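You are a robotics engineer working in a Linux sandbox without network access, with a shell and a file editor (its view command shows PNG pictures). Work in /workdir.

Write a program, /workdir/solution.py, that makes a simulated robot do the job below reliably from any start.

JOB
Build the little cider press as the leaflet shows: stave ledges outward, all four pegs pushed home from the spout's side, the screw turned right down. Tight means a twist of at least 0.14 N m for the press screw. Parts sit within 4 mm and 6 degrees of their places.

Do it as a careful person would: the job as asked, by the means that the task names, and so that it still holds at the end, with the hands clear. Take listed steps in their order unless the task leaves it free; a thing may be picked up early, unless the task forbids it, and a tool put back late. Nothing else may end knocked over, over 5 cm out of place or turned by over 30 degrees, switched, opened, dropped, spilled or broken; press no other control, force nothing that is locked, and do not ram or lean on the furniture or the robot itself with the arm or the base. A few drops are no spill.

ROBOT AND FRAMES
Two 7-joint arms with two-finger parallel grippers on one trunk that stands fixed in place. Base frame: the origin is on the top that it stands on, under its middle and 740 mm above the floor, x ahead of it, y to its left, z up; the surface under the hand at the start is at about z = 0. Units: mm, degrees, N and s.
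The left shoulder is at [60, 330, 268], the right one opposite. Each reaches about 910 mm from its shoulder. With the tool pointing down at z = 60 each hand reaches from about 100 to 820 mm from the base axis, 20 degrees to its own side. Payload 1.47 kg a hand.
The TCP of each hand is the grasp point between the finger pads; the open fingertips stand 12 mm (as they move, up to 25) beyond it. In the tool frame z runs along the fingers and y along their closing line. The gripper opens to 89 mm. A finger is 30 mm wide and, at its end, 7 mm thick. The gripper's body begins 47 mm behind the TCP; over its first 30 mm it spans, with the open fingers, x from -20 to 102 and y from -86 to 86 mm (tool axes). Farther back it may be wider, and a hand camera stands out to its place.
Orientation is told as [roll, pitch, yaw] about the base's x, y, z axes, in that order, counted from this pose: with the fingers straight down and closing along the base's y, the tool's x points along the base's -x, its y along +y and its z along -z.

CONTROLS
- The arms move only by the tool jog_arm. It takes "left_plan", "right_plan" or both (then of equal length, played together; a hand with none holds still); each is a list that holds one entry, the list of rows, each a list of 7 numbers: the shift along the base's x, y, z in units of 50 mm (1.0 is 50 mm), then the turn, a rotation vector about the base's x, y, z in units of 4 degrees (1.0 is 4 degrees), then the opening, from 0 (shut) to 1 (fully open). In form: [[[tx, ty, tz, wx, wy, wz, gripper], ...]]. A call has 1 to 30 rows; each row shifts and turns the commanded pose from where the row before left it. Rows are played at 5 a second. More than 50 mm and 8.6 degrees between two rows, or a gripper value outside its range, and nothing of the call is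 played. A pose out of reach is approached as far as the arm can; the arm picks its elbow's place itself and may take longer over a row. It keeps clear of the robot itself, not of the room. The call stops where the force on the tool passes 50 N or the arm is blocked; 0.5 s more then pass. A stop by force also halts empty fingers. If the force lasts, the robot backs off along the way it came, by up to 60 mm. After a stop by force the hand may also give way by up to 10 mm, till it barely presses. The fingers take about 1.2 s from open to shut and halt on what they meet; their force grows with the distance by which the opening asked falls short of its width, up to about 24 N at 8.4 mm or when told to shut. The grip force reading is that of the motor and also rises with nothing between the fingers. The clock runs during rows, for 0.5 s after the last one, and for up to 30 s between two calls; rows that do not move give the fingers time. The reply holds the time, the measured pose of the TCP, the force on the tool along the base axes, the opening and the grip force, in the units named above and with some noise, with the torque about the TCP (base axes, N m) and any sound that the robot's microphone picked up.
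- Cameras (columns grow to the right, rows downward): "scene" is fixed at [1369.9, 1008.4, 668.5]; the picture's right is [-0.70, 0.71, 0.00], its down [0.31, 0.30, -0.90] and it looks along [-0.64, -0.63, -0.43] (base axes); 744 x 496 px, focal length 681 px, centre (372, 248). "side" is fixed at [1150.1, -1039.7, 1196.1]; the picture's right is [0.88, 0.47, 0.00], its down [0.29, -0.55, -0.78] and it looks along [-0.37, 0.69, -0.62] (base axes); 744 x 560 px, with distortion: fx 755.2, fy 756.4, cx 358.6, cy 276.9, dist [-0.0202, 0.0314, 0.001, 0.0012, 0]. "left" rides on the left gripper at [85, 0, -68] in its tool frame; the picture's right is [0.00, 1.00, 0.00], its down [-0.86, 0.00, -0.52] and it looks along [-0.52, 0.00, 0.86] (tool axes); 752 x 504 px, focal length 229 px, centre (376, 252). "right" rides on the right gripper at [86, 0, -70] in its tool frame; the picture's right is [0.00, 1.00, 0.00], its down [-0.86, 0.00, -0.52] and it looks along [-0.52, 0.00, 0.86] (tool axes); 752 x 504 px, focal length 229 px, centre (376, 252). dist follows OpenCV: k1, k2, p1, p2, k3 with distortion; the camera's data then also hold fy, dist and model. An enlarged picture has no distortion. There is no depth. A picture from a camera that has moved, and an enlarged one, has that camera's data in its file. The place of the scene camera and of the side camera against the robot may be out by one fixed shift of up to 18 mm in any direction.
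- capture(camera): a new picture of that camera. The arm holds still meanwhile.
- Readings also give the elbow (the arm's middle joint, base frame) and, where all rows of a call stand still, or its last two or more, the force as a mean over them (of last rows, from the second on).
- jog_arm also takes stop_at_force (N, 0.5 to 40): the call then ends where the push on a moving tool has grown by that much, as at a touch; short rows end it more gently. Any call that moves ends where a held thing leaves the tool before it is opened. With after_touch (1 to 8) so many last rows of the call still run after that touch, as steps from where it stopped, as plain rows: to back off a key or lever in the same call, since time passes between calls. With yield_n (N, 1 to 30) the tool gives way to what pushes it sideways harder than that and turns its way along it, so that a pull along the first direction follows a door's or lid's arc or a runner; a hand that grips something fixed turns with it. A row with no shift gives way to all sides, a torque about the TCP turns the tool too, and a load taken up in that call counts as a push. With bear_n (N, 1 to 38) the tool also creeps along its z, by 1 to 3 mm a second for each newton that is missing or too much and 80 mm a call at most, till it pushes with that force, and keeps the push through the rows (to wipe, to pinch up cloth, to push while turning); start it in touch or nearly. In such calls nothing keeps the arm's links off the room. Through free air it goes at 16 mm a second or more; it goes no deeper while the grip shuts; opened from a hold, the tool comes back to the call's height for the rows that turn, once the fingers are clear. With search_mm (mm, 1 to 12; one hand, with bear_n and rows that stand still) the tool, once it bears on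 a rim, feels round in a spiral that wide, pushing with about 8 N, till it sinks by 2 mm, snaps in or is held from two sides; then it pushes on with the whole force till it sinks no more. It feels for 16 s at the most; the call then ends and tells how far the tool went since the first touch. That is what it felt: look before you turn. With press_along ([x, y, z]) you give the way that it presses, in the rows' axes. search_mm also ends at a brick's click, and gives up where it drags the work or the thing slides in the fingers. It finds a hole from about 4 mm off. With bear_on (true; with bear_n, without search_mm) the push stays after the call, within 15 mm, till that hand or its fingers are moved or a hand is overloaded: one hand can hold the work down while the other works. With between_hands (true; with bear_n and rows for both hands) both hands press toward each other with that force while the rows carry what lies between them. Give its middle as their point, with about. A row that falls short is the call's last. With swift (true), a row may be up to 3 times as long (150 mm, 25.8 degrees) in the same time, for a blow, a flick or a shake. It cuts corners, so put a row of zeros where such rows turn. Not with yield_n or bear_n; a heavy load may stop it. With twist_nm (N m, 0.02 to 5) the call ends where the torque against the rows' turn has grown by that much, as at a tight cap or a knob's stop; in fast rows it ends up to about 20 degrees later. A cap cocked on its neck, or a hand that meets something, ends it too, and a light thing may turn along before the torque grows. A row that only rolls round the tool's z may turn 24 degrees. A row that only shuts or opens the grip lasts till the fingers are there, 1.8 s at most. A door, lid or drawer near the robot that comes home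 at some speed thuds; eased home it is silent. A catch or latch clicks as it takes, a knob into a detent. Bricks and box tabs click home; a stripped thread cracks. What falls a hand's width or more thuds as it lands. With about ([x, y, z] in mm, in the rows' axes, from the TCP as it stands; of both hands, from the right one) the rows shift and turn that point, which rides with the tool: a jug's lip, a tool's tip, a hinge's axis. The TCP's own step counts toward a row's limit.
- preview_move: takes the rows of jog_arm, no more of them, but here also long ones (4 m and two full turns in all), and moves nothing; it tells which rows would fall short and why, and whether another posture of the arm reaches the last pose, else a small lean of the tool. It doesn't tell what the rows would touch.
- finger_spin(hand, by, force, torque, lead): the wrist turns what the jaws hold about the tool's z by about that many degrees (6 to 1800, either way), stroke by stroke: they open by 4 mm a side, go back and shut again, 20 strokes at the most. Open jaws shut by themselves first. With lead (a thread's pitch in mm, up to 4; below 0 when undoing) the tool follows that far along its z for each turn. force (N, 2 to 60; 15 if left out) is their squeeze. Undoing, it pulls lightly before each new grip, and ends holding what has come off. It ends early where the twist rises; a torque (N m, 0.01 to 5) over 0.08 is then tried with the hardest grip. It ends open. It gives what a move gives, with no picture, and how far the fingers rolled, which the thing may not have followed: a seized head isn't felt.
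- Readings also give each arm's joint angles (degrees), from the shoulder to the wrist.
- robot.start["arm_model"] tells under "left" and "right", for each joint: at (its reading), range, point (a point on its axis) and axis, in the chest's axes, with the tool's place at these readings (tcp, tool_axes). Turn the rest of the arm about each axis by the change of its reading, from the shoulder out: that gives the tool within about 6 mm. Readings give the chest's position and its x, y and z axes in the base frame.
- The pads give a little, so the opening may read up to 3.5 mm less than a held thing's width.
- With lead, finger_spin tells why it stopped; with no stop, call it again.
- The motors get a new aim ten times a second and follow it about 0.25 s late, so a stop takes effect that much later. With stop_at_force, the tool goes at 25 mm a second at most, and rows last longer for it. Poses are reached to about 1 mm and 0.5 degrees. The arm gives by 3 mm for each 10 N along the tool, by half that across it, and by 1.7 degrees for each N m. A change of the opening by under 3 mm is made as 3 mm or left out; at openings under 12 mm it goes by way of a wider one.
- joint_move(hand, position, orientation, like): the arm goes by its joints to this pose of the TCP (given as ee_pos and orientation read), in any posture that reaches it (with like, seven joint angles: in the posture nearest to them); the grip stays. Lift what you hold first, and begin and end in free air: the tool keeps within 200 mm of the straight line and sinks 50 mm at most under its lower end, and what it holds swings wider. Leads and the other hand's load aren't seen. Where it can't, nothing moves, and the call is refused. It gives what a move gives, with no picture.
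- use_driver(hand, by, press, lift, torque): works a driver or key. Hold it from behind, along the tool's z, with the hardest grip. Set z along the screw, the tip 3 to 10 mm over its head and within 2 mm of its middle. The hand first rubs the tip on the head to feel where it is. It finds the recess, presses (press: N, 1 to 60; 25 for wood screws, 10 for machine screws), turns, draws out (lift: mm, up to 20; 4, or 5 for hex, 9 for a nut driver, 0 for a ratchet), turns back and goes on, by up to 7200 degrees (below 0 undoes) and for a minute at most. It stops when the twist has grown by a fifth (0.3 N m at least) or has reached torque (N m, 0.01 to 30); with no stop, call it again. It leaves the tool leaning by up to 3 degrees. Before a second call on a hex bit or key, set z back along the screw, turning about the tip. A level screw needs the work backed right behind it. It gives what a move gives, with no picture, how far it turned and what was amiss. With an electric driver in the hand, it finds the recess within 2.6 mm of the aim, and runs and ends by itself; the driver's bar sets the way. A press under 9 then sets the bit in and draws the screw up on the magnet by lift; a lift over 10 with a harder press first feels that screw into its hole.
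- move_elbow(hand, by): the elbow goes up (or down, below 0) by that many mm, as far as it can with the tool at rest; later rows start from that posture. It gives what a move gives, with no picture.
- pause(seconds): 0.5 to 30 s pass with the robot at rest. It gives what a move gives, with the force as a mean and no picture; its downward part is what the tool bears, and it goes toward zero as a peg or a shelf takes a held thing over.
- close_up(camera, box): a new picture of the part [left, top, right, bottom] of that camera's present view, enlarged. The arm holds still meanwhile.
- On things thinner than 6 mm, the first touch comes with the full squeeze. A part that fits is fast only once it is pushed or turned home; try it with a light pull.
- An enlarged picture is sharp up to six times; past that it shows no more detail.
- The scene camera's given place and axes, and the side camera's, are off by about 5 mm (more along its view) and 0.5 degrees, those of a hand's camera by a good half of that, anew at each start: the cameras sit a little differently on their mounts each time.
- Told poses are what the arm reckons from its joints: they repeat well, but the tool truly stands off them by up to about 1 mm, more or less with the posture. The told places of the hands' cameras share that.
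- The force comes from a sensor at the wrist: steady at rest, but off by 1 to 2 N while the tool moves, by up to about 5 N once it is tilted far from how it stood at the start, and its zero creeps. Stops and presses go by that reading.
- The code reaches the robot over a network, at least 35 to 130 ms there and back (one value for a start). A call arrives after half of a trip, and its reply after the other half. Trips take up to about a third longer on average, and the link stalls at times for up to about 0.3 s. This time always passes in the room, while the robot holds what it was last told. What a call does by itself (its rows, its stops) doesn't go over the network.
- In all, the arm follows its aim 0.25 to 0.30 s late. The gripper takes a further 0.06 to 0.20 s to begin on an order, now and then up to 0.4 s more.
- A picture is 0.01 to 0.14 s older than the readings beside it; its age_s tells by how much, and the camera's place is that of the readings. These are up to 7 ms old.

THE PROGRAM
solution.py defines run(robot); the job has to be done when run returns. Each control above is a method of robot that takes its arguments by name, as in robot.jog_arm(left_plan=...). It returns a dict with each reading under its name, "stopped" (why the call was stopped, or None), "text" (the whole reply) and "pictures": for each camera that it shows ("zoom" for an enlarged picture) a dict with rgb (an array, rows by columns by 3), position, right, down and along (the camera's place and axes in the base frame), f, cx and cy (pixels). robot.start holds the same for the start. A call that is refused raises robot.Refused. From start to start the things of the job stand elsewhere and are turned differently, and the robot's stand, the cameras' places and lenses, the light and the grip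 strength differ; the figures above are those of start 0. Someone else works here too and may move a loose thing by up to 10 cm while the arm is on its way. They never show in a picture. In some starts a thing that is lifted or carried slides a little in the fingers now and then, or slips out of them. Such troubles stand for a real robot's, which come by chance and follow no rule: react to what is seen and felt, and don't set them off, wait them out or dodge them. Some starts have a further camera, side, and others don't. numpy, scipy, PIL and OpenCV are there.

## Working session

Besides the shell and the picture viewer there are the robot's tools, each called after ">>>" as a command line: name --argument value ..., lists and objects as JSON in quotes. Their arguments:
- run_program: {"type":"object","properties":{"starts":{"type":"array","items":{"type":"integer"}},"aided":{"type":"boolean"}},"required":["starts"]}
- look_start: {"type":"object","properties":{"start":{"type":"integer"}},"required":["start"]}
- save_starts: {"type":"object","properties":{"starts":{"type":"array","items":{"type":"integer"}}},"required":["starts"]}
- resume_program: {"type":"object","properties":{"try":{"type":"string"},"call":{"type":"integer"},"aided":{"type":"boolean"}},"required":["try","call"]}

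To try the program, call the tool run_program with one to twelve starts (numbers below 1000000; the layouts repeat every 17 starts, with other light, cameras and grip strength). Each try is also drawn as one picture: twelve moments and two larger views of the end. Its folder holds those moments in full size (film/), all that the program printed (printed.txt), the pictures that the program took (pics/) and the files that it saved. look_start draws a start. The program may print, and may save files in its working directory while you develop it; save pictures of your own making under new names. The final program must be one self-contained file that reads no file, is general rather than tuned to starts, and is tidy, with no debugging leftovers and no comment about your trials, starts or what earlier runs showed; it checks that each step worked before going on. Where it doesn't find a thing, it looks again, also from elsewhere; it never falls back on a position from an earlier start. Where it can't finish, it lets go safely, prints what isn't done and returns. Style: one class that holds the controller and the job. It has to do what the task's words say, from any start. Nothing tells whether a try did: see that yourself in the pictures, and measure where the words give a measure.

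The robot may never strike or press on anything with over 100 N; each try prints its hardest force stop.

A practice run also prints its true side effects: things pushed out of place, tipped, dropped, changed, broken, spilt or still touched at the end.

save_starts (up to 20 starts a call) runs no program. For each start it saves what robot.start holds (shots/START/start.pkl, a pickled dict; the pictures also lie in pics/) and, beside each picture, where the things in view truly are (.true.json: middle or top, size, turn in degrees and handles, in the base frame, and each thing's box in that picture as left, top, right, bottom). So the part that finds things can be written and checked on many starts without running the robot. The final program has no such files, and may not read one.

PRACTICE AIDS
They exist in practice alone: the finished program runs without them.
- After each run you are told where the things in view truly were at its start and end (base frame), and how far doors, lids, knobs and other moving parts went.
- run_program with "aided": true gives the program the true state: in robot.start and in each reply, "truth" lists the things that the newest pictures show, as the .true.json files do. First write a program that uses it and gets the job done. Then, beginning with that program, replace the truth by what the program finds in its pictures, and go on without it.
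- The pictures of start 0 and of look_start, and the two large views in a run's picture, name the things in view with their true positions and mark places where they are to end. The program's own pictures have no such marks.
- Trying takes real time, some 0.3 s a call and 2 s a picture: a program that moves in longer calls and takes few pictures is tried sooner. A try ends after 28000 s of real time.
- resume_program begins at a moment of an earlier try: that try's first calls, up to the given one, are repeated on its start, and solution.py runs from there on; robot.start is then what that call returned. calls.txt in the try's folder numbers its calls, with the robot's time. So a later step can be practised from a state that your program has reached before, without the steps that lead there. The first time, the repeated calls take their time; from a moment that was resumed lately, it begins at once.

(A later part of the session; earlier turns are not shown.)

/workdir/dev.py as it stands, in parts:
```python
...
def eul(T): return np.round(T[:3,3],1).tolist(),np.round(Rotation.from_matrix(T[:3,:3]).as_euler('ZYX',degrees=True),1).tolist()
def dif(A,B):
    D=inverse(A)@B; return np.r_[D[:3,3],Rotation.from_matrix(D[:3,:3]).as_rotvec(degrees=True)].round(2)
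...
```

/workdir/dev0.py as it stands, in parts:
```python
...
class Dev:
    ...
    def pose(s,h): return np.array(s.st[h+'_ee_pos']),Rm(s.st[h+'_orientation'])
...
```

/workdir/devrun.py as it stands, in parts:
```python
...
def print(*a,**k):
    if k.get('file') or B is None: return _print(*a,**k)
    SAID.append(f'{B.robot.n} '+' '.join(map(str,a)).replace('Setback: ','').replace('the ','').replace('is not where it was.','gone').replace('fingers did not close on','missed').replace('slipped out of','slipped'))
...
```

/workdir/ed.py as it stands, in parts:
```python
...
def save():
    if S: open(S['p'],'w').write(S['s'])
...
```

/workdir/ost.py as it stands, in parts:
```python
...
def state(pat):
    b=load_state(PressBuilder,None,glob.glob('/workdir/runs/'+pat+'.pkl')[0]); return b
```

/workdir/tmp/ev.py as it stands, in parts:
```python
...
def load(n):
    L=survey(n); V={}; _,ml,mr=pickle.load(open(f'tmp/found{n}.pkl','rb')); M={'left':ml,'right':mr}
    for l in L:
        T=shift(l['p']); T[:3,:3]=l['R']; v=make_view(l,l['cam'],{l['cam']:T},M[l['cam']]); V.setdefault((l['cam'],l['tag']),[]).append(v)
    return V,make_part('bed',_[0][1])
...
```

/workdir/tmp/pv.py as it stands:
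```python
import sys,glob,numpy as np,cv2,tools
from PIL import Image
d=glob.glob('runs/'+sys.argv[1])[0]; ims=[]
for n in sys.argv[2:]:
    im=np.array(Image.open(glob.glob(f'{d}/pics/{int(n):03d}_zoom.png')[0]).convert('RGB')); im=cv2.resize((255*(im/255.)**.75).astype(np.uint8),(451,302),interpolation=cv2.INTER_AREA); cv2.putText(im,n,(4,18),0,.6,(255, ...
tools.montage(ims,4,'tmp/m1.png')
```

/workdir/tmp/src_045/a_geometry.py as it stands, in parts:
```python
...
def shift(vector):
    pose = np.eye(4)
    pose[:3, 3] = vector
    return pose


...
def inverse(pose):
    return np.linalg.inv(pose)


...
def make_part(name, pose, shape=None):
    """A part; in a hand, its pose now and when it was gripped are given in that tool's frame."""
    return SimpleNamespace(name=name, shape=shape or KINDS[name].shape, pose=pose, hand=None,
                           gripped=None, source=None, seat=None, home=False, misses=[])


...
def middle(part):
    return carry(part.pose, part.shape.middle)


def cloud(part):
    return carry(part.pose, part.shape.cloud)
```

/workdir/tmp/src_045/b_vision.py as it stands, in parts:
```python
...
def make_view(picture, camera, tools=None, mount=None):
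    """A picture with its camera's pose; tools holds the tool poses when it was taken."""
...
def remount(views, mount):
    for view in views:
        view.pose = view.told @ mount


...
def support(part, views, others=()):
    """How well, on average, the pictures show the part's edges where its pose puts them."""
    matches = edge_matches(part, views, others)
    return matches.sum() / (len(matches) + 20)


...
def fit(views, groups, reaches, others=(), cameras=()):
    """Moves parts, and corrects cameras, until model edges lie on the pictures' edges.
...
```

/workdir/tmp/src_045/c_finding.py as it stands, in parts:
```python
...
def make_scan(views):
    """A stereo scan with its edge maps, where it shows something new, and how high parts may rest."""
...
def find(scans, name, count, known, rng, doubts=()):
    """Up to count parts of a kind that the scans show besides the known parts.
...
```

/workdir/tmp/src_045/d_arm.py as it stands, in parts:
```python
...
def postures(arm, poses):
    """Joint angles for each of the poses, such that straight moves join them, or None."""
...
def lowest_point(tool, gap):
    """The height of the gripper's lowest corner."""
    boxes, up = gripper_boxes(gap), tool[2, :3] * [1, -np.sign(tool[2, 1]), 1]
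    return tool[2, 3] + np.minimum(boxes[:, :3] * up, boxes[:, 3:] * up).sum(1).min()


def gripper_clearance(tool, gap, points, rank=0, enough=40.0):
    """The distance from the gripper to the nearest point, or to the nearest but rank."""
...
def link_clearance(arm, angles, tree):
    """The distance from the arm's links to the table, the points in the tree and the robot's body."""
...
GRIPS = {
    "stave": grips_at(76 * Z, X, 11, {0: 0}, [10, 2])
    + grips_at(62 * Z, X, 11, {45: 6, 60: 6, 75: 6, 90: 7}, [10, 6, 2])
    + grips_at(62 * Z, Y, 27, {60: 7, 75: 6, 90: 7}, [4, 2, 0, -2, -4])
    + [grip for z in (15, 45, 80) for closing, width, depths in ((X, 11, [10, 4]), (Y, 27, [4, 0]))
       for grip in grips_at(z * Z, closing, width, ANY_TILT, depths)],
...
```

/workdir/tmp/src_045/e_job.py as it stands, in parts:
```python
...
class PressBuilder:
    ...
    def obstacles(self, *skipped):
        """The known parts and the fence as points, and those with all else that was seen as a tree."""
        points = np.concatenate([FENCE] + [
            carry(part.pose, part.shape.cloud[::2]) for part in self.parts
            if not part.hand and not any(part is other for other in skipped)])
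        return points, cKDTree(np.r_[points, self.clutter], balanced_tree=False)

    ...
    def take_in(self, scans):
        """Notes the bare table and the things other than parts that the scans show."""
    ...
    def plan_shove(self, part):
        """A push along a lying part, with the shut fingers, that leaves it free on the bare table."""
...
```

```bash
cd /workdir && ls runs/045_start232/pics | grep png | tr '\n' ' ' | cut -c1-600; echo; awk '$4=="close_up"{n++; printf "%d:%s ", n, $1}' runs/045_start232/calls.txt | cut -d' ' -f85-215; cat dev.py; cat devrun.py; cat ost.py
```

```text
000_left.png 000_right.png 000_scene.png 000_side.png 009_zoom.png 011_zoom.png 013_zoom.png 016_zoom.png 018_zoom.png 023_zoom.png 024_zoom.png 028_zoom.png 029_zoom.png 032_zoom.png 033_zoom.png 037_zoom.png 038_zoom.png 041_zoom.png 042_zoom.png 046_zoom.png 048_zoom.png 050_zoom.png 053_zoom.png 055_zoom.png 059_zoom.png 061_zoom.png 063_zoom.png 066_zoom.png 068_zoom.png 076_zoom.png 077_zoom.png 081_zoom.png 082_zoom.png 085_zoom.png 086_zoom.png 090_zoom.png 091_zoom.png 094_zoom.png 095_zoom.png 099_zoom.png 101_zoom.png 103_zoom.png 105_zoom.png 108_zoom.png 111_zoom.png 114_zoom.png 

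85:225 86:226 87:227 88:229 89:234 90:235 91:238 92:240 93:249 94:250 95:251 96:253 97:258 98:259 99:264 100:266 101:277 102:279 103:281 104:283 105:285 106:288 107:290 108:299 109:302 110:307 111:310 112:312 113:323 114:324 115:325 116:328 117:333 118:334 119:338 120:340 121:349 122:350 123:351 124:353 125:358 126:359 127:362 128:364 129:373 130:374 131:375 132:377 133:382 134:383 135:387 136:389 137:398 138:399 139:400 140:402 141:407 142:408 143:411 144:413 145:415 146:417 147:419 148:422 149:424 150:426 151:428 152:430 153:433 154:435 155:437 156:439 157:441 158:444 159:446 160:448 161:450 162:452 163:457 164:459 165:461 166:463 167:465 168:470 169:472 170:474 171:476 172:478 173:481 174:483 175:485 176:487 177:489 178:492 179:494 180:496 181:498 182:500 183:503 184:505 185:507 186:509 187:511 188:516 189:518 190:520 191:522 192:524 193:529 194:531 195:533 196:535 197:537 198:540 199:542 200:544 201:546 202:548 203:551 204:553 205:555 206:557 207:559 208:562 209:564 210:566 211:568 212:570 213:573 214:575 215:577
# ---- development harness (appended to the program)
import pickle, os, sys, traceback, time, json, copy
import warnings; warnings.simplefilter('ignore')
np.set_printoptions(precision=2,suppress=True,linewidth=200)
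CFG=json.load(open('/workdir/cfg.json'))
def eul(T): return np.round(T[:3,3],1).tolist(),np.round(Rotation.from_matrix(T[:3,:3]).as_euler('ZYX',degrees=True),1).tolist()
def dif(A,B):
    D=inverse(A)@B; return np.r_[D[:3,3],Rotation.from_matrix(D[:3,:3]).as_rotvec(degrees=True)].round(2)
class Counted:
    def __init__(s,r,n=0): s.r=r; s.n=n; s.start=r.start; s.Refused=r.Refused; s.log=open('log.txt','a'); s.tag=''
    def __getattr__(s,k):
        def f(**kw):
            s.n+=1
            try: out=getattr(s.r,k)(**kw)
            except s.Refused as e: s.n-=1; print(s.n,k,'REFUSED',e,{a:np.round(v,1).tolist() for a,v in kw.items() if a in('position','orientation','like')},file=s.log,flush=True); raise
            h=kw.get('hand') or ('left' if 'left_plan' in kw else 'right')
            if 'clock' in out and h+'_ee_pos' in out:
                ex=[l[:170] for l in out['text'].split('\n') if not l.startswith(('left_','right_','clock','chest','left joints','right joints','stops so far'))]
                print(s.n,k[:5],h[0],out['clock'],out[h+'_ee_pos'],out[h+'_orientation'],'F',out.get(h+'_mean force',out[h+'_ft_force']),'T',out[h+'_ft_torque'],'g',out[h+'_finger_gap'],ex or '',file=s.log,flush=True)
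            return out
        return f
SEATS=[s for v in STEPS.values() for s in v]
def say(b,*a): print(b.robot.n,*a); print('#',*a,file=b.robot.log,flush=True)
def save_state(b,tag):
    st={k:v for k,v in b.__dict__.items() if k not in('robot','parts','reading')}; st['scene']=SimpleNamespace(**{**vars(b.scene),'raw':None,'image':np.zeros((*b.scene.image.shape[:2],0))})
    st['parts']=[{**p.__dict__,'shape':None,'seat':next((i for i,s in enumerate(SEATS) if s is p.seat),None)} for p in b.parts]
    st['reading']={k:v for k,v in b.reading.items() if k!='pictures'}; st['n']=b.robot.n
    pickle.dump(st,open(f'state{b.robot.n}.pkl','wb')); print('#state',b.robot.n,tag,file=b.robot.log,flush=True)
def load_state(cls,robot,path):
    st=pickle.load(open(path,'rb')); b=cls.__new__(cls); n=st.pop('n'); b.felt=np.zeros((0,3)); b.unsearched=[]; b.doubts=[]; b.surveyed=True; b.setbacks=0; b.most_home=0; b.__dict__.update(st); b.robot=Counted(robot,n) if robot else None
    b.parts=[SimpleNamespace(**{"source":None,"home":p['seat'] is not None,'misses':[],**p,'shape':KINDS[p['name']].shape,'seat':None if p['seat'] is None else SEATS[p['seat']]}) for p in st['parts']]
    for a,o in itertools.permutations(b.arms.values()): a.body=body_around(a,o,PARKS[o.hand]); a.shunned=getattr(a,'shunned',[])
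    for p in b.parts:
        if getattr(p,'gripped',None) is None: p.gripped=p.pose
        if p.seat and not p.seat.short: p.pose=b.seated(p.seat)
    return b
_fit=fit; FITS=[]
def keep(b,views,parts,tag):
    """store views and the state for offline study"""
    V=[{**v.__dict__,'image':cv2.imencode('.png',v.raw)[1],'raw':None} for v in views]
    pickle.dump((V,parts),open(f'fit{b.robot.n:04d}_{tag}.pkl','wb'))
_mv=make_view
def make_view(picture,*a,**k):
    v=_mv(picture,*a,**k); v.raw=np.asarray(picture['rgb'],np.uint8); return v
def pack(p): return (p.name,p.pose.copy() if p.name!='gripper' else 2*p.shape.planes[0][4,3],p.hand)
class Dev(PressBuilder):
    pass
exec(open('/workdir/devrun.py').read())
B=None; SAID=[]; _print=print
def print(*a,**k):
    if k.get('file') or B is None: return _print(*a,**k)
    SAID.append(f'{B.robot.n} '+' '.join(map(str,a)).replace('Setback: ','').replace('the ','').replace('is not where it was.','gone').replace('fingers did not close on','missed').replace('slipped out of','slipped'))
def say(b,*a): L(b.robot.n,*a)
def L(*a): B and print('#',*a,file=B.robot.log,flush=True)
def snap(views,parts,others,who):
    keep(B,views,([(p.name,a,p.hand,p.pose.copy()) for p,a in parts],[pack(o) for o in others]),who)
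    L(' fit',who,*[f"{p.name} {dif(a,p.pose)} s{'/'.join(f'{support(p,[v],list(others)):.2f}' for v in views)}" for p,a in parts])
_bl=best_lookalike
def best_lookalike(part,views,others,*a):
    r=_bl(part,views,others,*a); part.support=r; return r
_me=measure
def measure(part,views,others,rng):
    a=part.pose; r=_me(part,views,others,rng); snap(views,[(part,a)],others,'inspect'); return r
_bo=best_of
def best_of(part,*a):
    r=_bo(part,*a); part.fitted=part.pose
    if part.name=='fingers': L(' fingers',part.pose[:3,3].round(2),round(r,2))
    return r
import contextlib
@contextlib.contextmanager
def zooms(s):
    V=[]; zm=s.zoom; own='zoom' in s.__dict__; s.zoom=lambda *x:(V.append(zm(*x)),V[-1])[1]
    try: yield V
    finally:
        if own: s.zoom=zm
        else: del s.zoom
class Dev(PressBuilder):
    def inspect(s,arm,part,grip):
        L('inspect',part.name,eul(part.pose),arm.hand,'grip',eul(grip.pose),grip.width); return super().inspect(arm,part,grip)
    def measure_held(s,arm,part,guides,in_doubt):
        t=time.time()
        with zooms(s) as V: super().measure_held(arm,part,guides,in_doubt)
        keep(s,V,([(part.name,part.gripped,part.hand,part.pose.copy())],[pack(o) for o in s.blockers(arm)]),'held')
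        D=part.pose@inverse(part.gripped)
        L(' fit held',part.name,dif(shift(14*Z),D@shift(14*Z)),'s'+'/'.join(f'{support(part,[v],s.blockers(arm)):.2f}' for v in V),f'{time.time()-t:.0f}s')
    def measure_guides(s,arm,guides,views):
        a=[g.pose for g in guides]
        try: super().measure_guides(arm,guides,views)
        finally:
            if guides: L(' fit guide',guides[0].name,dif(a[0],guides[0].pose),f'{support(guides[0],views,s.blockers(arm)):.2f}')
    def enter(s,arm,part,seat,twin,tip):
        r=super().enter(arm,part,seat,twin,tip); L(' enter',r,dif(s.seated(seat,seat.short,twin),s.tool(arm)@part.pose)); return r
    def calibrate_scene(s,bed):
        with zooms(s) as V: super().calibrate_scene(bed)
        V[0].pose=s.scene.pose; snap(V,[(bed,bed.pose)],[],'scene'); L(' scene',dif(s.scene.told,s.scene.pose))
    def sits(s,arm,part,seat):
        a=part.pose
        with zooms(s) as V: r=super().sits(arm,part,seat)
        q=changed(part,pose=part.fitted); O=[o for o in s.blockers(arm) if o is not part]
        snap(V,[(q,a)],O,'sits'); L(' sits',r,'short',round(s.shortfall(q,seat),1) if seat.host else dif(s.seated(seat),q.pose)); return r
    def calibrate(s,arm,scanned,bed):
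        super().calibrate(arm,scanned,bed); L(' mount',arm.hand,dif(np.eye(4),arm.mount))
    def swing(s,arm,poses,**k):
        r=super().swing(arm,poses,**k)
        if not r: L(' no swing',arm.hand,eul(arm.aim),eul(poses[0]))
        return r
    def put(s,c,part):
        L('put',part.name,c.arm.hand,'cost',round(getattr(c,'cost',-1),1),[i for i,x in enumerate(SEATS) if x is c.seat] or eul(c.seat.pose)); super().put(c,part)
    def survey_again(s,spot):
        if s.robot.n-s.n0>CFG.get('calls',1100): raise RuntimeError('out of calls')
        t=time.time(); old=list(s.parts); super().survey_again(spot)
        say(s,'survey_again',spot.round(),'new',[(p.name,eul(p.pose),round(getattr(p,'support',-1),2)) for p in s.parts if not any(p is o for o in old)],'missing',s.missing_parts(),round(time.time()-t))
    def check_in(s,scan,part,others):
        if part.seat and part.name=='stave':
            oo=[o for o in others if o is not part]; q=changed(part); fc=visible_edges(part.shape,carry(inverse(part.pose),scan.view.pose[:3,3]))
            L(' stave',np.array([len(edges_in(scan.view,part,oo)[0])/len(fc),best_of(q,[part.pose],slack_of(part,.2),scan.views,oo,(1.5,1,.7)),likeness(scan,tone_mask(scan,'light'),part.shape,q.pose[None],400)[0]]))
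        super().check_in(scan,part,others)
    def scan(s,arm,position):
        sc=super().scan(arm,position); keep(s,sc.views,([],[pack(p) for p in s.parts]),'scan'); return sc
    def set_aside(s,part,seats): say(s,'aside',part.name); super().set_aside(part,seats)
    def survey(s):
        t=time.time(); super().survey(); say(s,'survey',round(time.time()-t),s.missing_parts())
        for p in s.parts: L('  found',p.name,eul(p.pose),round(p.support,2))
    def work(s):
        save_state(s,[p.name for p in s.parts if p.seat][-1:])
        if sum(p.seat is not None for p in s.parts)>=CFG.get('parts',99) or s.robot.n-s.n0>CFG.get('calls',1100) or s.setbacks>CFG.get('setbacks',6): s.setbacks=99; return
        try: return super().work()
        except Exception as e: L('EXC',e); raise
if os.path.exists('/workdir/devx.py'): exec(open('/workdir/devx.py').read())
def run(robot):
    global B
    t=time.time()
    if robot.start['clock']==0: B=Dev(Counted(robot))
    else: B=load_state(Dev,robot,CFG['state'])
    B.n0=B.robot.n
    try: B.build()
    except Exception: traceback.print_exc(limit=-3,file=sys.stdout)
    save_state(B,'end'); _print('; '.join(SAID)[-420:]); _print('placed',sum(p.seat is not None for p in B.parts),'real',round(time.time()-t))
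"""offline access to saved states"""
import glob,pickle
src=open('/workdir/press.py').read()+open('/workdir/dev.py').read()
exec(src)
def state(pat):
    b=load_state(PressBuilder,None,glob.glob('/workdir/runs/'+pat+'.pkl')[0]); return b
```

```bash
cd /workdir && ./p tmp/pv.py 045_start232 277 279 281 283 285 288 290 299 302 307 310 312 323 411 422 433
```

```text
Traceback (most recent call last):
  File "/workdir/tmp/pv.py", line 5, in <module>
    im=np.array(Image.open(glob.glob(f'{d}/pics/{int(n):03d}_zoom.png')[0]).convert('RGB')); im=cv2.resize((255*(im/255.)**.75).astype(np.uint8),(451,302),interpolation=cv2.INTER_AREA); cv2.putText(im,n,(4,18),0,.6,(255,255,255),2); ims.append(im)
                           ~~~~~~~~~~~~~~~~~~~~~~~~~~~~~~~~~~~~~~~~~~~~^^^
IndexError: list index out of range
```

View /workdir/tmp/m1.png

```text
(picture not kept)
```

```bash
cd /workdir && ls runs/045_start232/pics | grep zoom.png | sed 's/_zoom.png//' | tr '\n' ' ' | cut -d' ' -f85-215; sed -n 262,326p runs/045_start232/calls.txt | awk '{printf "%s:%s:%s ", $1,int($2),substr($4,1,3)}'
```

```text
258 259 260 262 267 268 272 274 284 285 286 288 293 294 300 302 314 316 318 320 322 326 328 337 341 346 349 351 364 365 366 369 374 375 380 382 391 392 393 396 401 402 405 407 417 418 419 421 426 427 431 433 443 444 445 447 452 453 456 458 460 462 465 468 470 472 474 476 480 482 484 486 488 491 493 495 497 499 505 507 509 511 513 518 520 522 525 527 530 532 534 536 538 542 544 546 548 550 553 555 557 559 561 567 569 571 573 575 580 582 584 586 588 592 594 596 598 600 603 605 607 609 611 614 616 618 621 623 626 628 630
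262:431:joi 263:433:jog 264:433:clo 265:435:jog 266:435:clo 267:436:jog 268:439:jog 269:441:jog 270:443:jog 271:445:jog 272:449:jog 273:450:joi 274:452:jog 275:455:joi 276:456:jog 277:456:clo 278:457:jog 279:457:clo 280:458:jog 281:459:clo 282:460:jog 283:460:clo 284:461:jog 285:461:clo 286:485:joi 287:487:jog 288:487:clo 289:489:jog 290:489:clo 291:493:jog 292:496:jog 293:498:jog 294:499:jog 295:502:jog 296:505:jog 297:508:joi 298:510:jog 299:510:clo 300:512:jog 301:515:jog 302:515:clo 303:516:jog 304:519:jog 305:520:jog 306:522:jog 307:523:clo 308:524:joi 309:525:jog 310:526:clo 311:527:jog 312:527:clo 313:530:jog 314:532:jog 315:534:jog 316:536:jog 317:539:jog 318:542:jog 319:544:joi 320:545:jog 321:550:joi 322:551:jog 323:551:clo 324:551:clo 325:551:clo 326:555:jog 
```

```bash
cd /workdir && ./p tmp/pv.py 045_start232 300 302 314 326 328 337 341 346 349 351 364 456 468 480 491 505
```

```text
(no output)
```

View /workdir/tmp/m1.png

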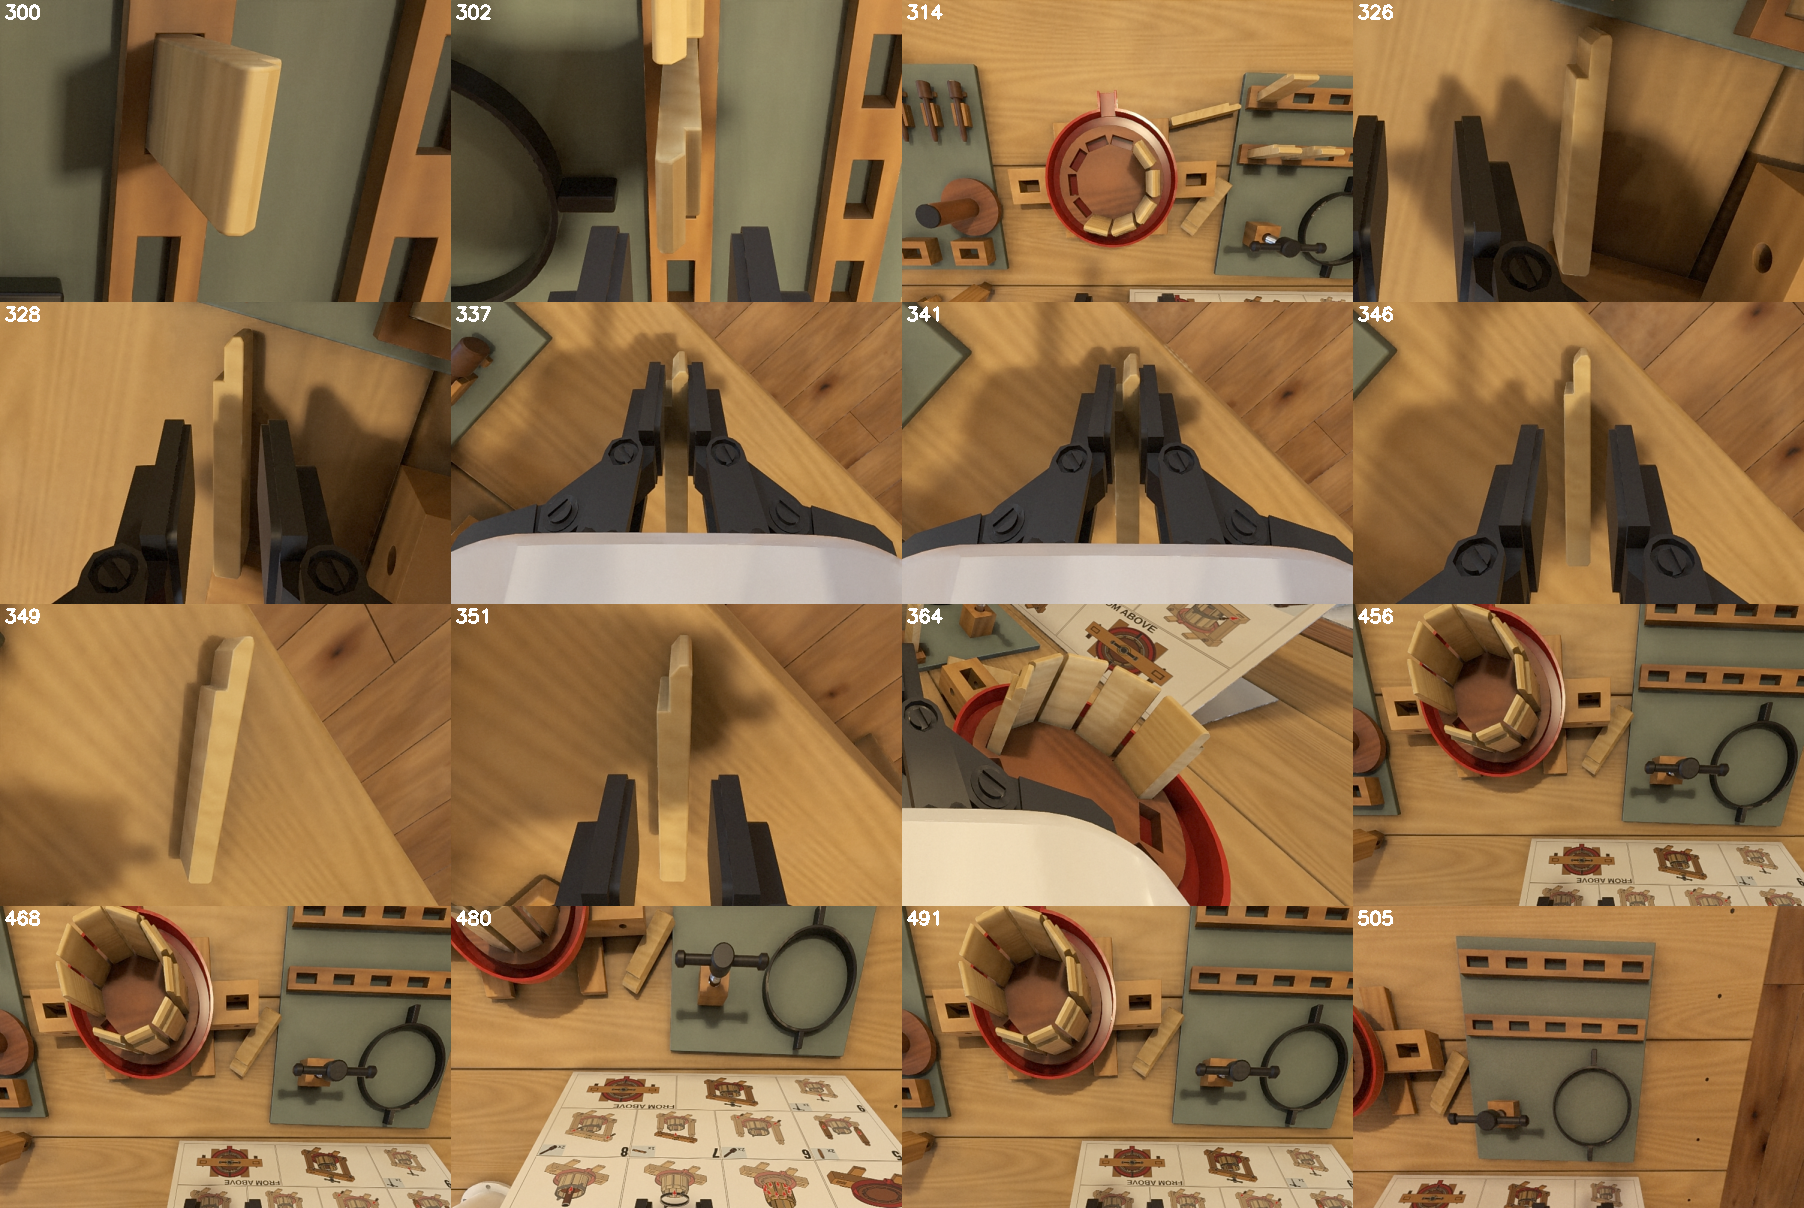

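```bash
cd /workdir && ./p build.py && ls runs | grep -E "_start(215|198|147|113|164)$"; grep "#state" runs/044_start215/log.txt | head -14; cat src/d_arm.py | sed -n 120,290p
```

```text
035_start113
037_start147
044_start215
#state 115 []
#state 139 ['stave']
#state 172 ['stave']
#state 196 ['stave']
#state 220 ['stave']
#state 233 ['stave']
#state 244 ['stave']
#state 269 ['stave']
#state 295 ['stave']
#state 319 ['stave']
#state 343 ['stave']
#state 367 ['stave']
#state 393 ['stave']
#state 417 ['stave']
              for corners in gripper_boxes(gap)[:-2] for side in (1, -1)]
    shape = SimpleNamespace(planes=planes, middle=0 * Z, radius=np.inf)
    return changed(make_part("gripper", np.eye(4), shape), hand=hand)


def fingers_part(hand, gap):
    """The ends of the fingers, as a part whose edges can be fitted."""
    solids = [box(*corners[[0, 3, 1, 4, 2, 5]]) * [1, side, 1]
              for corners in gripper_boxes(gap)[:2] for side in (1, -1)]
    return changed(make_part("fingers", np.eye(4), make_shape(solids)), hand=hand)


def lowest_point(tool, gap):
    """The height of the gripper's lowest corner."""
    boxes, up = gripper_boxes(gap), tool[2, :3] * [1, -np.sign(tool[2, 1]), 1]
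    return tool[2, 3] + np.minimum(boxes[:, :3] * up, boxes[:, 3:] * up).sum(1).min()


def gripper_clearance(tool, gap, points, rank=0, enough=40.0):
    """The distance from the gripper to the nearest point, or to the nearest but rank."""
    own = (points - tool[:3, 3]) @ tool[:3, :3]
    own[:, 1] = abs(own[:, 1])
    own = own[(abs(own - [25, 0, -102]) < np.array([86, 97, 128]) + enough).all(1)]
    if len(own) <= rank:
        return enough
    boxes = gripper_boxes(gap)[:, None]
    beyond = np.maximum(boxes[..., :3] - own, own - boxes[..., 3:])
    distances = (np.linalg.norm(beyond.clip(0), axis=2) + beyond.max(2).clip(None, 0)).min(0)
    return min(np.partition(distances, rank)[rank], enough)


def skeleton(arm, angles):
    """Points along the arm: six each in the upper arm, forearm, wrist, hand and gripper."""
    tool, points, _ = joints_at(arm, angles)
    corners = np.r_[points[2:5], carry(tool, np.outer([-247, -190, -30], Z))]
    return np.linspace(corners[:-1], corners[1:], 6, axis=1).reshape(-1, 3)


def body_around(arm, other, park):
    """A tree of points in the middle of the arms' stands, of the mast and of the parked other arm."""
    stands = [np.linspace(a.points[1] * [1, 1, 0], a.points[1], 10) for a in (arm, other)]
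    mast = np.linspace([-70, 0, 0], [-70, 0, 700], 24)
    return cKDTree(np.concatenate([*stands, mast, skeleton(other, postures(other, [park])[0])]))


def shoulder_clearance(arm, angles, tree):
    """The distance from the housing beside the shoulder to the points in the tree."""
    _, joints, axes = joints_at(arm, angles)
    balls = joints[1] + np.sign(arm.axes[0, 2]) * SHOULDER_BALLS[:, :2] @ axes[1:3]
    return (tree.query(balls, distance_upper_bound=100)[0] - SHOULDER_BALLS[:, 2]).min()


def link_clearance(arm, angles, tree):
    """The distance from the arm's links to the table, the points in the tree and the robot's body."""
    if shoulder_clearance(arm, angles, tree) < 0:
        return -LINK_RADIUS
    points = skeleton(arm, angles)
    return min(tree.query(points[:-6], distance_upper_bound=120)[0].min(), points[:-6, 2].min(),
               arm.body.query(points[6:])[0].min() - BODY_RADIUS) - LINK_RADIUS


def rows_through(start, poses, gap, step, sweep=8.0):
    """Rows for jog_arm that lead through the poses, at most step mm and sweep degrees each."""
    rows = []
    for end in poses:
        way, angle = end[:3, 3] - start[:3, 3], turn_between(start, end)
        count = int(np.ceil(max(np.linalg.norm(way) / step, np.linalg.norm(angle) / sweep, 0.5)))
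        rows += [np.r_[way / 50 / count, angle / 4 / count, gap / FULL_GAP].tolist()] * count
        start = end
    return rows


# ------------------------------------------------------------ the hand cameras' mounts

def move_camera(arm, motion):
    """Corrects the mount by a motion in the tool frame."""
    arm.mount = inverse(arm.camera) @ motion @ arm.camera @ arm.mount


def mount_on_fingers(arm, fingers, views):
    """Shifts the camera so that the fingers show where they are."""
    for farther in (0, -5, 5):
        poses = [shift([k - farther, y, k + farther]) for k in range(-9, 10, 3) for y in range(-14, 15, 2)]
        if best_of(fingers, poses, [4, 4, 4, 0, 0, 0], views[::2], [], (3, 2, 1.5, 1, 0.7, 0.5)) > 0.62:
            return move_camera(arm, inverse(fingers.pose))


def mount_on_bed(arm, bed, views):
    """Fits the mount and the bed's place together; returns the bed's support."""
    trials = []
    for offset in (0 * Z, 5 * Z, -5 * Z, 4 * X, -4 * X, 4 * Y, -4 * Y):
        trial = changed(bed)
        remount(views, arm.mount @ shift(offset))
        fit(views, [([trial], [5, 5, 0, 0, 0, 3])], (4, 3, 3, 2, 1.5, 1, 0.7, 0.5, 0.4, 0.3),
            cameras=[(views, [3, 3, 3, 0.4, 0.4, 0.4])])
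        trials.append((support(trial, views), trial.pose, inverse(views[0].told) @ views[0].pose))
        if trials[-1][0] > 0.68:
            break
    seen, bed.pose, arm.mount = max(trials, key=lambda trial: trial[0])
    return seen


def centre_on_fingers(arm, fingers, views, bed_distance=230):
    """Swings the camera about where it saw the bed, until the fingers show to either side of the tool's axis."""
    remount(views, arm.mount)
    if best_of(fingers, [shift(y * Y) for y in range(-3, 4)], [1, 2, 1, 0, 0, 0], views, [],
               (1.5, 1, 0.7, 0.5, 0.4, 0.3)) > 0.6:
        move_camera(arm, turn(-np.degrees(fingers.pose[1, 3] / (bed_distance - PADS[2])) * X, bed_distance * Z))


# ------------------------------------------------------------------------------- grips

def grips_at(point, closing, width, tilts, depths, cost=0.0):
    """Grips on a point of a part, from above its top and tilted about the closing line.

    tilts maps angles to their costs; a depth is how far the fingertips pass the point, and the
    first is the best. A grip's pose is the tool's, in the part's frame; it may fall short by spare.
    """
    grips = []
    for side, (tilt, tilt_cost), depth in itertools.product((1, -1), tilts.items(), depths):
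        for towards in {tilt, -tilt}:
            z = turn(towards * closing)[:3, :3] @ -Z
            pose = shift(point + (depth - fingertip(width)) * z)
            pose[:3, :3] = np.transpose([np.cross(side * closing, z), side * closing, z])
            grips.append(SimpleNamespace(pose=pose, width=width, spare=depth - min(depths),
                                         cost=cost + tilt_cost + 0.4 * abs(depth - depths[0])))
    return grips


def grip_cost(grip, misses):
    """What a grip costs after the given ones have failed; it grows fast for those at the same spot."""
    nearby = [miss for miss in misses if np.linalg.norm(carry(grip.pose, PADS) - carry(miss, PADS)) < 12
              and abs(grip.pose[:3, 1] @ miss[:3, 1]) > 0.7]
    return grip.cost + 4 * len(nearby) ** 2 + 3 * sum(close(grip.pose, miss, 5, 8) for miss in nearby)


def round_grips(point, width, tilts, depths, cost=0.0):
    return [grip for angle in range(0, 180, 15)
            for grip in grips_at(point, level(angle), width, tilts, depths, cost)]


LAST_RESORT = 16
ANY_TILT = {45: 9, 60: 9, 75: 9, 90: 9, 110: 10, 135: 11, 180: 11}
GRIPS = {
    "stave": grips_at(76 * Z, X, 11, {0: 0}, [10, 2])
    + grips_at(62 * Z, X, 11, {45: 6, 60: 6, 75: 6, 90: 7}, [10, 6, 2])
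    + grips_at(62 * Z, Y, 27, {60: 7, 75: 6, 90: 7}, [4, 2, 0, -2, -4])
    + [grip for z in (15, 45, 80) for closing, width, depths in ((X, 11, [10, 4]), (Y, 27, [4, 0]))
       for grip in grips_at(z * Z, closing, width, ANY_TILT, depths)],
    "hoop": [grip for y in (-77, 77) for grip in grips_at(y * Y + 8 * Z, X, 8, {0: 0, 20: 3}, [6, 3, 0])]
    + [grip for a in range(0, 360, 30) for grip in grips_at(58 * level(a) + 8 * Z, level(a), 4, {0: 9}, [6, 2])],
    "plate": round_grips(88 * Z, 30, {0: 0, 30: 4}, [14])
    + round_grips(80 * Z, 30, {45: 6, 60: 7, 90: 8}, [12, 6]),
    "upright": [grip for closing, width in ((Y, 30), (X, 36)) for grip in
                grips_at(162 * Z, closing, width, {0: 0}, [6], 0.2 * (width - 30))
                + grips_at(150 * Z, closing, width, {30: 4, 45: 4.5, 60: 5}, [8, 4, 0])
                + grips_at(120 * Z, closing, width, {60: 6, 75: 6, 90: 6}, [12, 8, 4], 1)
                + grips_at(101 * Z, closing, width, {50: 8, 75: 6, 90: 5}, [12, 8, 4])],
    "beam": [grip for x in (0, -12, 12) for grip in
             grips_at(x * X + 15 * Z, Y, 48, {0: 0, 20: 3}, [9, 4], 0.3 * abs(x))],
    "screw": [grip for angle in (75, 105) for grip in grips_at(-11 * Z, level(angle), 24, {0: 0}, [9, 5])]
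    + grips_at(-11 * Z, Y, 24, {0: 3, 45: 6, 60: 7}, [9, 5])
    + grips_at(-40 * Z, X, 13, {75: 8, 90: 8}, [7, 5, 3]),
    "peg": grips_at(-15.5 * Z, Y, 16, {90: 0, 100: 0.5, 105: 0.7, 110: 1, 120: 3}, [6, 4, 2.5])
    + grips_at(-10 * Z, Y, 16, {90: LAST_RESORT, 100: LAST_RESORT}, [0, -1.5])
    + grips_at(-10 * Z, Y, 16, {0: 8, 45: 8}, [8, 4])
    + [grip for z in (20, 42) for grip in grips_at(z * Z, Y, 8.6, ANY_TILT, [5, 3], (z - 20) / 5)]
    + [changed(grip, pose=turn(-90 * Y) @ grip.pose)
       for y in (0, -8, 8) for grip in grips_at(17 * X + y * Y, X, 74, {0: 11}, [3, 1.5], abs(y) / 8)],
}
GRIPS["upright"] += [changed(grip, pose=turn(180 * X, 101 * Z) @ grip.pose) for grip in GRIPS["upright"]]
```

```bash
cd /workdir && sed -n 88,120p src/d_arm.py; cat > tmp/o232.py <<'E'
from ost import *
from PIL import Image
import json
b=state('044_start215/state367')
print(sum(p.seat is not None for p in b.parts), [eul(p.pose) for p in b.parts if p.name in('bed','screw')])
def views(ns,arm):
    V=[]
    for n in ns:
        j=json.load(open(f'runs/045_start232/pics/{n}_zoom.json')); j['rgb']=np.array(Image.open(f'runs/045_start232/pics/{n}_zoom.png').convert('RGB'))
        V.append(j)
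    return V
print(views([456],0)[0].keys(), {k:v for k,v in views([456],0)[0].items() if k!='rgb'})
E
timeout 200 ./p tmp/o232.py; sed -n 1,60p src/b_vision.py
```

```text
    for extra in (0, -120, 120):
        angles = np.array([sense * azimuth, 10, 0, 90, 0, 80, (extra - sense * roll + 180) % 360 - 180])
        found = []
        for pose in poses:
            angles = solve_joints(arm, pose, angles)
            if angles is None or abs(angles[2]) > 60 or (found and abs(angles - found[-1]).max() > 70):
                break
            found.append(angles)
        else:
            return found
    return None


def roll_left(arm, pose):
    """How far the wrist can roll on clockwise from the pose, seen from behind the tool."""
    angles, sense = postures(arm, [pose]), np.sign(arm.axes[6] @ arm.home[:3, 2])
    return max(sense * (arm.limits[:, 6] - angles[0][6])) if angles else 0


def fingertip(gap):
    """How far the fingertips stand beyond the TCP."""
    return np.sqrt(55 ** 2 - (gap / 2 - 9) ** 2) - 29.9


def gripper_boxes(gap):
    """Rows of (lower corner, upper corner) in the tool frame, for the side where y is positive."""
    return np.r_[FINGER_BOXES + np.tile([0, gap / 2, fingertip(gap)], 2), BODY_BOXES]


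def gripper_part(hand, gap):
    """The gripper without its camera, as a part that can hide others."""
    planes = [np.r_[np.c_[np.eye(3), -corners[3:]], np.c_[-np.eye(3), corners[:3]]] * [1, side, 1, 1]
              for corners in gripper_boxes(gap)[:-2] for side in (1, -1)]
9 [([490.5, 182.0, 0.1], [92.3, -0.0, 0.0]), ([412.1, -51.0, 114.2], [88.8, 0.2, 0.9])]
dict_keys(['position', 'right', 'down', 'along', 'f', 'cx', 'cy', 'age_s', 'rgb']) {'position': [399.0, 78.1, 430.6], 'right': [0.0022, -1.0, -0.0008], 'down': [-0.9446, -0.0023, 0.3282], 'along': [-0.3282, 0.0001, -0.9446], 'f': 430.0, 'cx': 376.0, 'cy': 443.8, 'age_s': 0.083}


# ------------------------------------------------------------------------------- views

def make_view(picture, camera, tools=None, mount=None):
    """A picture with its camera's pose; tools holds the tool poses when it was taken."""
    u, _, vt = np.linalg.svd(np.array([picture["right"], picture["down"], picture["along"]]).T)
    told = shift(picture["position"])
    told[:3, :3] = u @ vt
    lens = np.array([[picture["f"], 0, picture["cx"] - 0.5],
                     [0, picture["f"], picture["cy"] - 0.5], [0, 0, 1]])
    image = cv2.GaussianBlur(np.asarray(picture["rgb"], np.float32), (0, 0), 0.7)
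    return SimpleNamespace(camera=camera, told=told, pose=told if mount is None else told @ mount,
                           lens=lens, image=image, tools=tools)


def remount(views, mount):
    for view in views:
        view.pose = view.told @ mount


def project(view, points):
    """Pixel positions of points, and their depths."""
    seen = (points - view.pose[:3, 3]) @ view.pose[:3, :3] @ view.lens.T
    return seen[..., :2] / np.maximum(seen[..., 2:], 1.0), seen[..., 2]


def in_frame(view, pixels, depths, border=4):
    height, width = view.image.shape[:2]
    return ((pixels > border) & (pixels < [width - border, height - border])).all(-1) & (depths > 20)


def framing(camera, size, points, border):
    """The box in a camera's picture of that size that takes in the points, with a border in mm."""
    pixels, depths = project(camera, points)
    spare = border * camera.lens[0, 0] / depths.clip(40)[:, None]
    low, high = (pixels - spare).min(0).clip(0, size), (pixels + spare).max(0).clip(0, size)
    extent = size * max(*(high - low) / size, 1 / 6)
    corner = ((low + high - extent) / 2).clip(0, size - extent)
    return np.r_[corner, corner + extent].round()


def pose_in(view, part):
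    return view.tools[part.hand] @ part.pose if part.hand else part.pose


def unhidden(view, points, others):
    """Which of the points lie in the picture and behind none of the other parts."""
    shown = in_frame(view, *project(view, points))
    for other in others if shown.any() else ():
        back = inverse(pose_in(view, other))
        own, eye = carry(back, points), carry(back, view.pose[:3, 3])
        near = shown & (np.linalg.norm(np.cross(unit(own - eye), other.shape.middle - eye), axis=1)
                        < other.shape.radius)
        if near.any():
            shown[near] = ~hidden(other.shape, eye, own[near])
    return shown


def edges_in(view, part, others=()):
```

```bash
cd /workdir && sed -n 1,30p src/d_arm.py; cat > tmp/o232.py <<'E'
from ost import *
from PIL import Image
import json
b=state('044_start215/state367')
def views(ns):
    V=[]
    for n in ns:
        j=json.load(open(f'runs/045_start232/pics/{n}_zoom.json')); j['rgb']=np.array(Image.open(f'runs/045_start232/pics/{n}_zoom.png').convert('RGB'))
        v=make_view(j,'x'); v.tools={}; V.append(v)
    return V
b.parts=[p for p in b.parts if p.seat or p.name!='stave']
bed=b.parts[0]
V=views([456,458,460,462,465])
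best=None
for off in itertools.product((-5,0,5),(-5,0,5)):
    remount(V,shift([*off,0]))
    fit(V,[([bed],np.zeros(6))],(4,3,2,1.5,1,.7,.5),cameras=[(V,[5,5,5,.6,.6,.6])])
    s=support(bed,V)
    if best is None or s>best[0]: best=(s,inverse(V[0].told)@V[0].pose)
print(best[0],dif(np.eye(4),best[1])); remount(V,best[1])
sc=make_scan(V)
sc.new=np.isinf(cKDTree(b.clutter).query(sc.points, distance_upper_bound=8)[0]); sc.ceiling=170
new=find([sc],'stave',2,b.parts,b.rng)
for p in new: print(eul(p.pose),middle(p),p.support)
new=[p for p in new if middle(p)[2]<40]
b.parts+=new; b.take_in([sc])
pickle.dump((new[0].pose,b.clutter,b.table),open('tmp/o232.pkl','wb'))
E
timeout 400 ./p tmp/o232.py
```

```text
# ------------------------------------------------------------------- arms and grippers

DOWN = np.diag([-1.0, 1, -1, 1])
FULL_GAP = 89.0
BODY_BOXES = [[-27, -53, -80, 27, 53, -47], [-40, -55, -230, 40, 55, -80],
              [-60, -17, -125, -30, 17, -79], [35, -17, -135, 111, 17, -65]]
FINGER_BOXES = np.array([[-15, 0, -37, 15, 7.2, -1], [-10, 0, -37, 10, 13.2, -13], [-15, 0, -52, 15, 16, -37],
                         [-11, 0, -85, 11, 34, -47], [-11, 0, -85, 11, 52, -60]])
# The housing beside the shoulder, as balls: offset along the joint's axis, offset up the arm, radius.
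SHOULDER_BALLS = np.array([[50, 0, 60], [55, 45, 64], [48, 90, 74], [25, 135, 74]])
LINK_RADIUS = 55
BODY_RADIUS = 90


def pose_of(reading, hand):
    pose = shift(reading[hand + "_ee_pos"])
    pose[:3, :3] = Rotation.from_euler("xyz", reading[hand + "_orientation"], degrees=True).as_matrix()
    return pose @ DOWN


def pointing_down(position, yaw, pitch=0):
    return shift(position) @ turn(yaw * Z) @ turn(pitch * Y) @ DOWN


def between(start, end, share):
    """The pose that far along the straight way from one pose to another."""
    pose = turn(share * turn_between(start, end), start[:3, 3]) @ start
    return shift(share * (end[:3, 3] - start[:3, 3])) @ pose
0.5983110996523145 [ 1.64  1.69 -2.17  0.05 -0.09 -0.13]
([493.7, 9.9, 10.9], [54.5, -64.7, -88.5]) [454.01  36.81  11.43] 0.5472800908120153
```

```bash
cd /workdir && cat > tmp/o232b.py <<'E'
from ost import *
b=state('044_start215/state367')
b.parts=[p for p in b.parts if p.seat or p.name!='stave']
pose,b.clutter,b.table=pickle.load(open('tmp/o232.pkl','rb'))
p=make_part('stave',pose); b.parts.append(p)
print(pose.round(2))
points,tree=b.obstacles(p)
rows=[]
for g in GRIPS['stave']:
    tool=p.pose@g.pose
    if lowest_point(tool,g.width)<cloud(p)[:,2].min()+1: continue
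    poses=[tool @ shift(-back * Z) for back in (80, 50, 20, 0)] + [shift(45 * Z) @ tool]; gaps=[g.width+8]*4+[g.width]
    r1=min(gripper_clearance(t,gp,points) for t,gp in zip(poses,gaps)); r2=min(gripper_clearance(t,gp,b.clutter,25) for t,gp in zip(poses,gaps))
    lk=[]
    for h,a in b.arms.items():
        an=postures(a,poses); lk.append(None if an is None else round(min(link_clearance(a,x,tree) for x in an)))
    rows.append((min(r1,r2+1),g.pose[:3,3].round(),g.width,tool[:3,2].round(2),tool[:3,0].round(1),round(r1,1),round(r2,1),lk))
for r in sorted(rows,key=lambda r:-r[0])[:16]: print(*r[1:])
print(b.plan_shove(p))
img=np.full((800,800,3),255,np.uint8)
def dr(P,c):
    for q in P:
        u,v=int(400-(q[1]-37)*2.5),int(400-(q[0]-454)*2.5)
        if 0<=u<800 and 0<=v<800: cv2.circle(img,(u,v),1,c(q[2]),-1)
dr(b.table,lambda z:(200,230,200)); dr(points,lambda z:(int(min(255,z*2)),0,255)); dr(b.clutter,lambda z:(255,int(min(255,z*4)),0)); dr(cloud(p),lambda z:(0,0,0))
Image=__import__('PIL.Image').Image; Image.fromarray(img).save('tmp/m1.png')
E
timeout 400 ./p tmp/o232b.py
```

```text
[[  0.25   0.5   -0.83 493.72]
 [  0.35   0.75   0.56   9.86]
 [  0.9   -0.43   0.01  10.91]
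 [  0.     0.     0.     1.  ]]
[25.  0. 15.] 27 [-0.25 -0.35 -0.9 ] [-0.8  0.6  0. ] -10.4 -0.3 [18, 18]
[25.  0. 15.] 27 [-0.25 -0.35 -0.9 ] [ 0.8 -0.6 -0. ] -10.4 -0.3 [18, 18]
[25.  0. 45.] 27 [-0.25 -0.35 -0.9 ] [-0.8  0.6  0. ] -20.4 -11.5 [5, 5]
[25.  0. 45.] 27 [-0.25 -0.35 -0.9 ] [ 0.8 -0.6 -0. ] -20.4 -11.5 [5, 5]
[27.  0. 62.] 27 [-0.25 -0.35 -0.9 ] [-0.8  0.6  0. ] -27.4 -8.2 [4, 4]
[27.  0. 62.] 27 [-0.25 -0.35 -0.9 ] [ 0.8 -0.6 -0. ] -27.4 -8.2 [4, 4]
[25.  0. 62.] 27 [-0.25 -0.35 -0.9 ] [-0.8  0.6  0. ] -27.4 -9.8 [2, 2]
[25.  0. 62.] 27 [-0.25 -0.35 -0.9 ] [ 0.8 -0.6 -0. ] -27.4 -9.8 [2, 2]
[23.  0. 62.] 27 [-0.25 -0.35 -0.9 ] [-0.8  0.6  0. ] -27.4 -11.6 [1, 1]
[23.  0. 62.] 27 [-0.25 -0.35 -0.9 ] [ 0.8 -0.6 -0. ] -27.4 -11.6 [1, 1]
[29.  0. 62.] 27 [-0.25 -0.35 -0.9 ] [-0.8  0.6  0. ] -27.4 -7.0 [5, 5]
[29.  0. 62.] 27 [-0.25 -0.35 -0.9 ] [ 0.8 -0.6 -0. ] -27.4 -7.0 [5, 5]
[25.  0. 80.] 27 [-0.25 -0.35 -0.9 ] [-0.8  0.6  0. ] -32.6 -9.2 [1, 1]
[25.  0. 80.] 27 [-0.25 -0.35 -0.9 ] [ 0.8 -0.6 -0. ] -32.6 -9.2 [1, 1]
[28.  0. 69.] 27 [-0.03 -0.48 -0.88] [-0.9  0.5 -0.2] -32.8 -5.4 [-2, -2]
[28.  0. 69.] 27 [-0.03 -0.48 -0.88] [ 0.9 -0.5  0.2] -32.8 -5.4 [-2, -2]
None
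```

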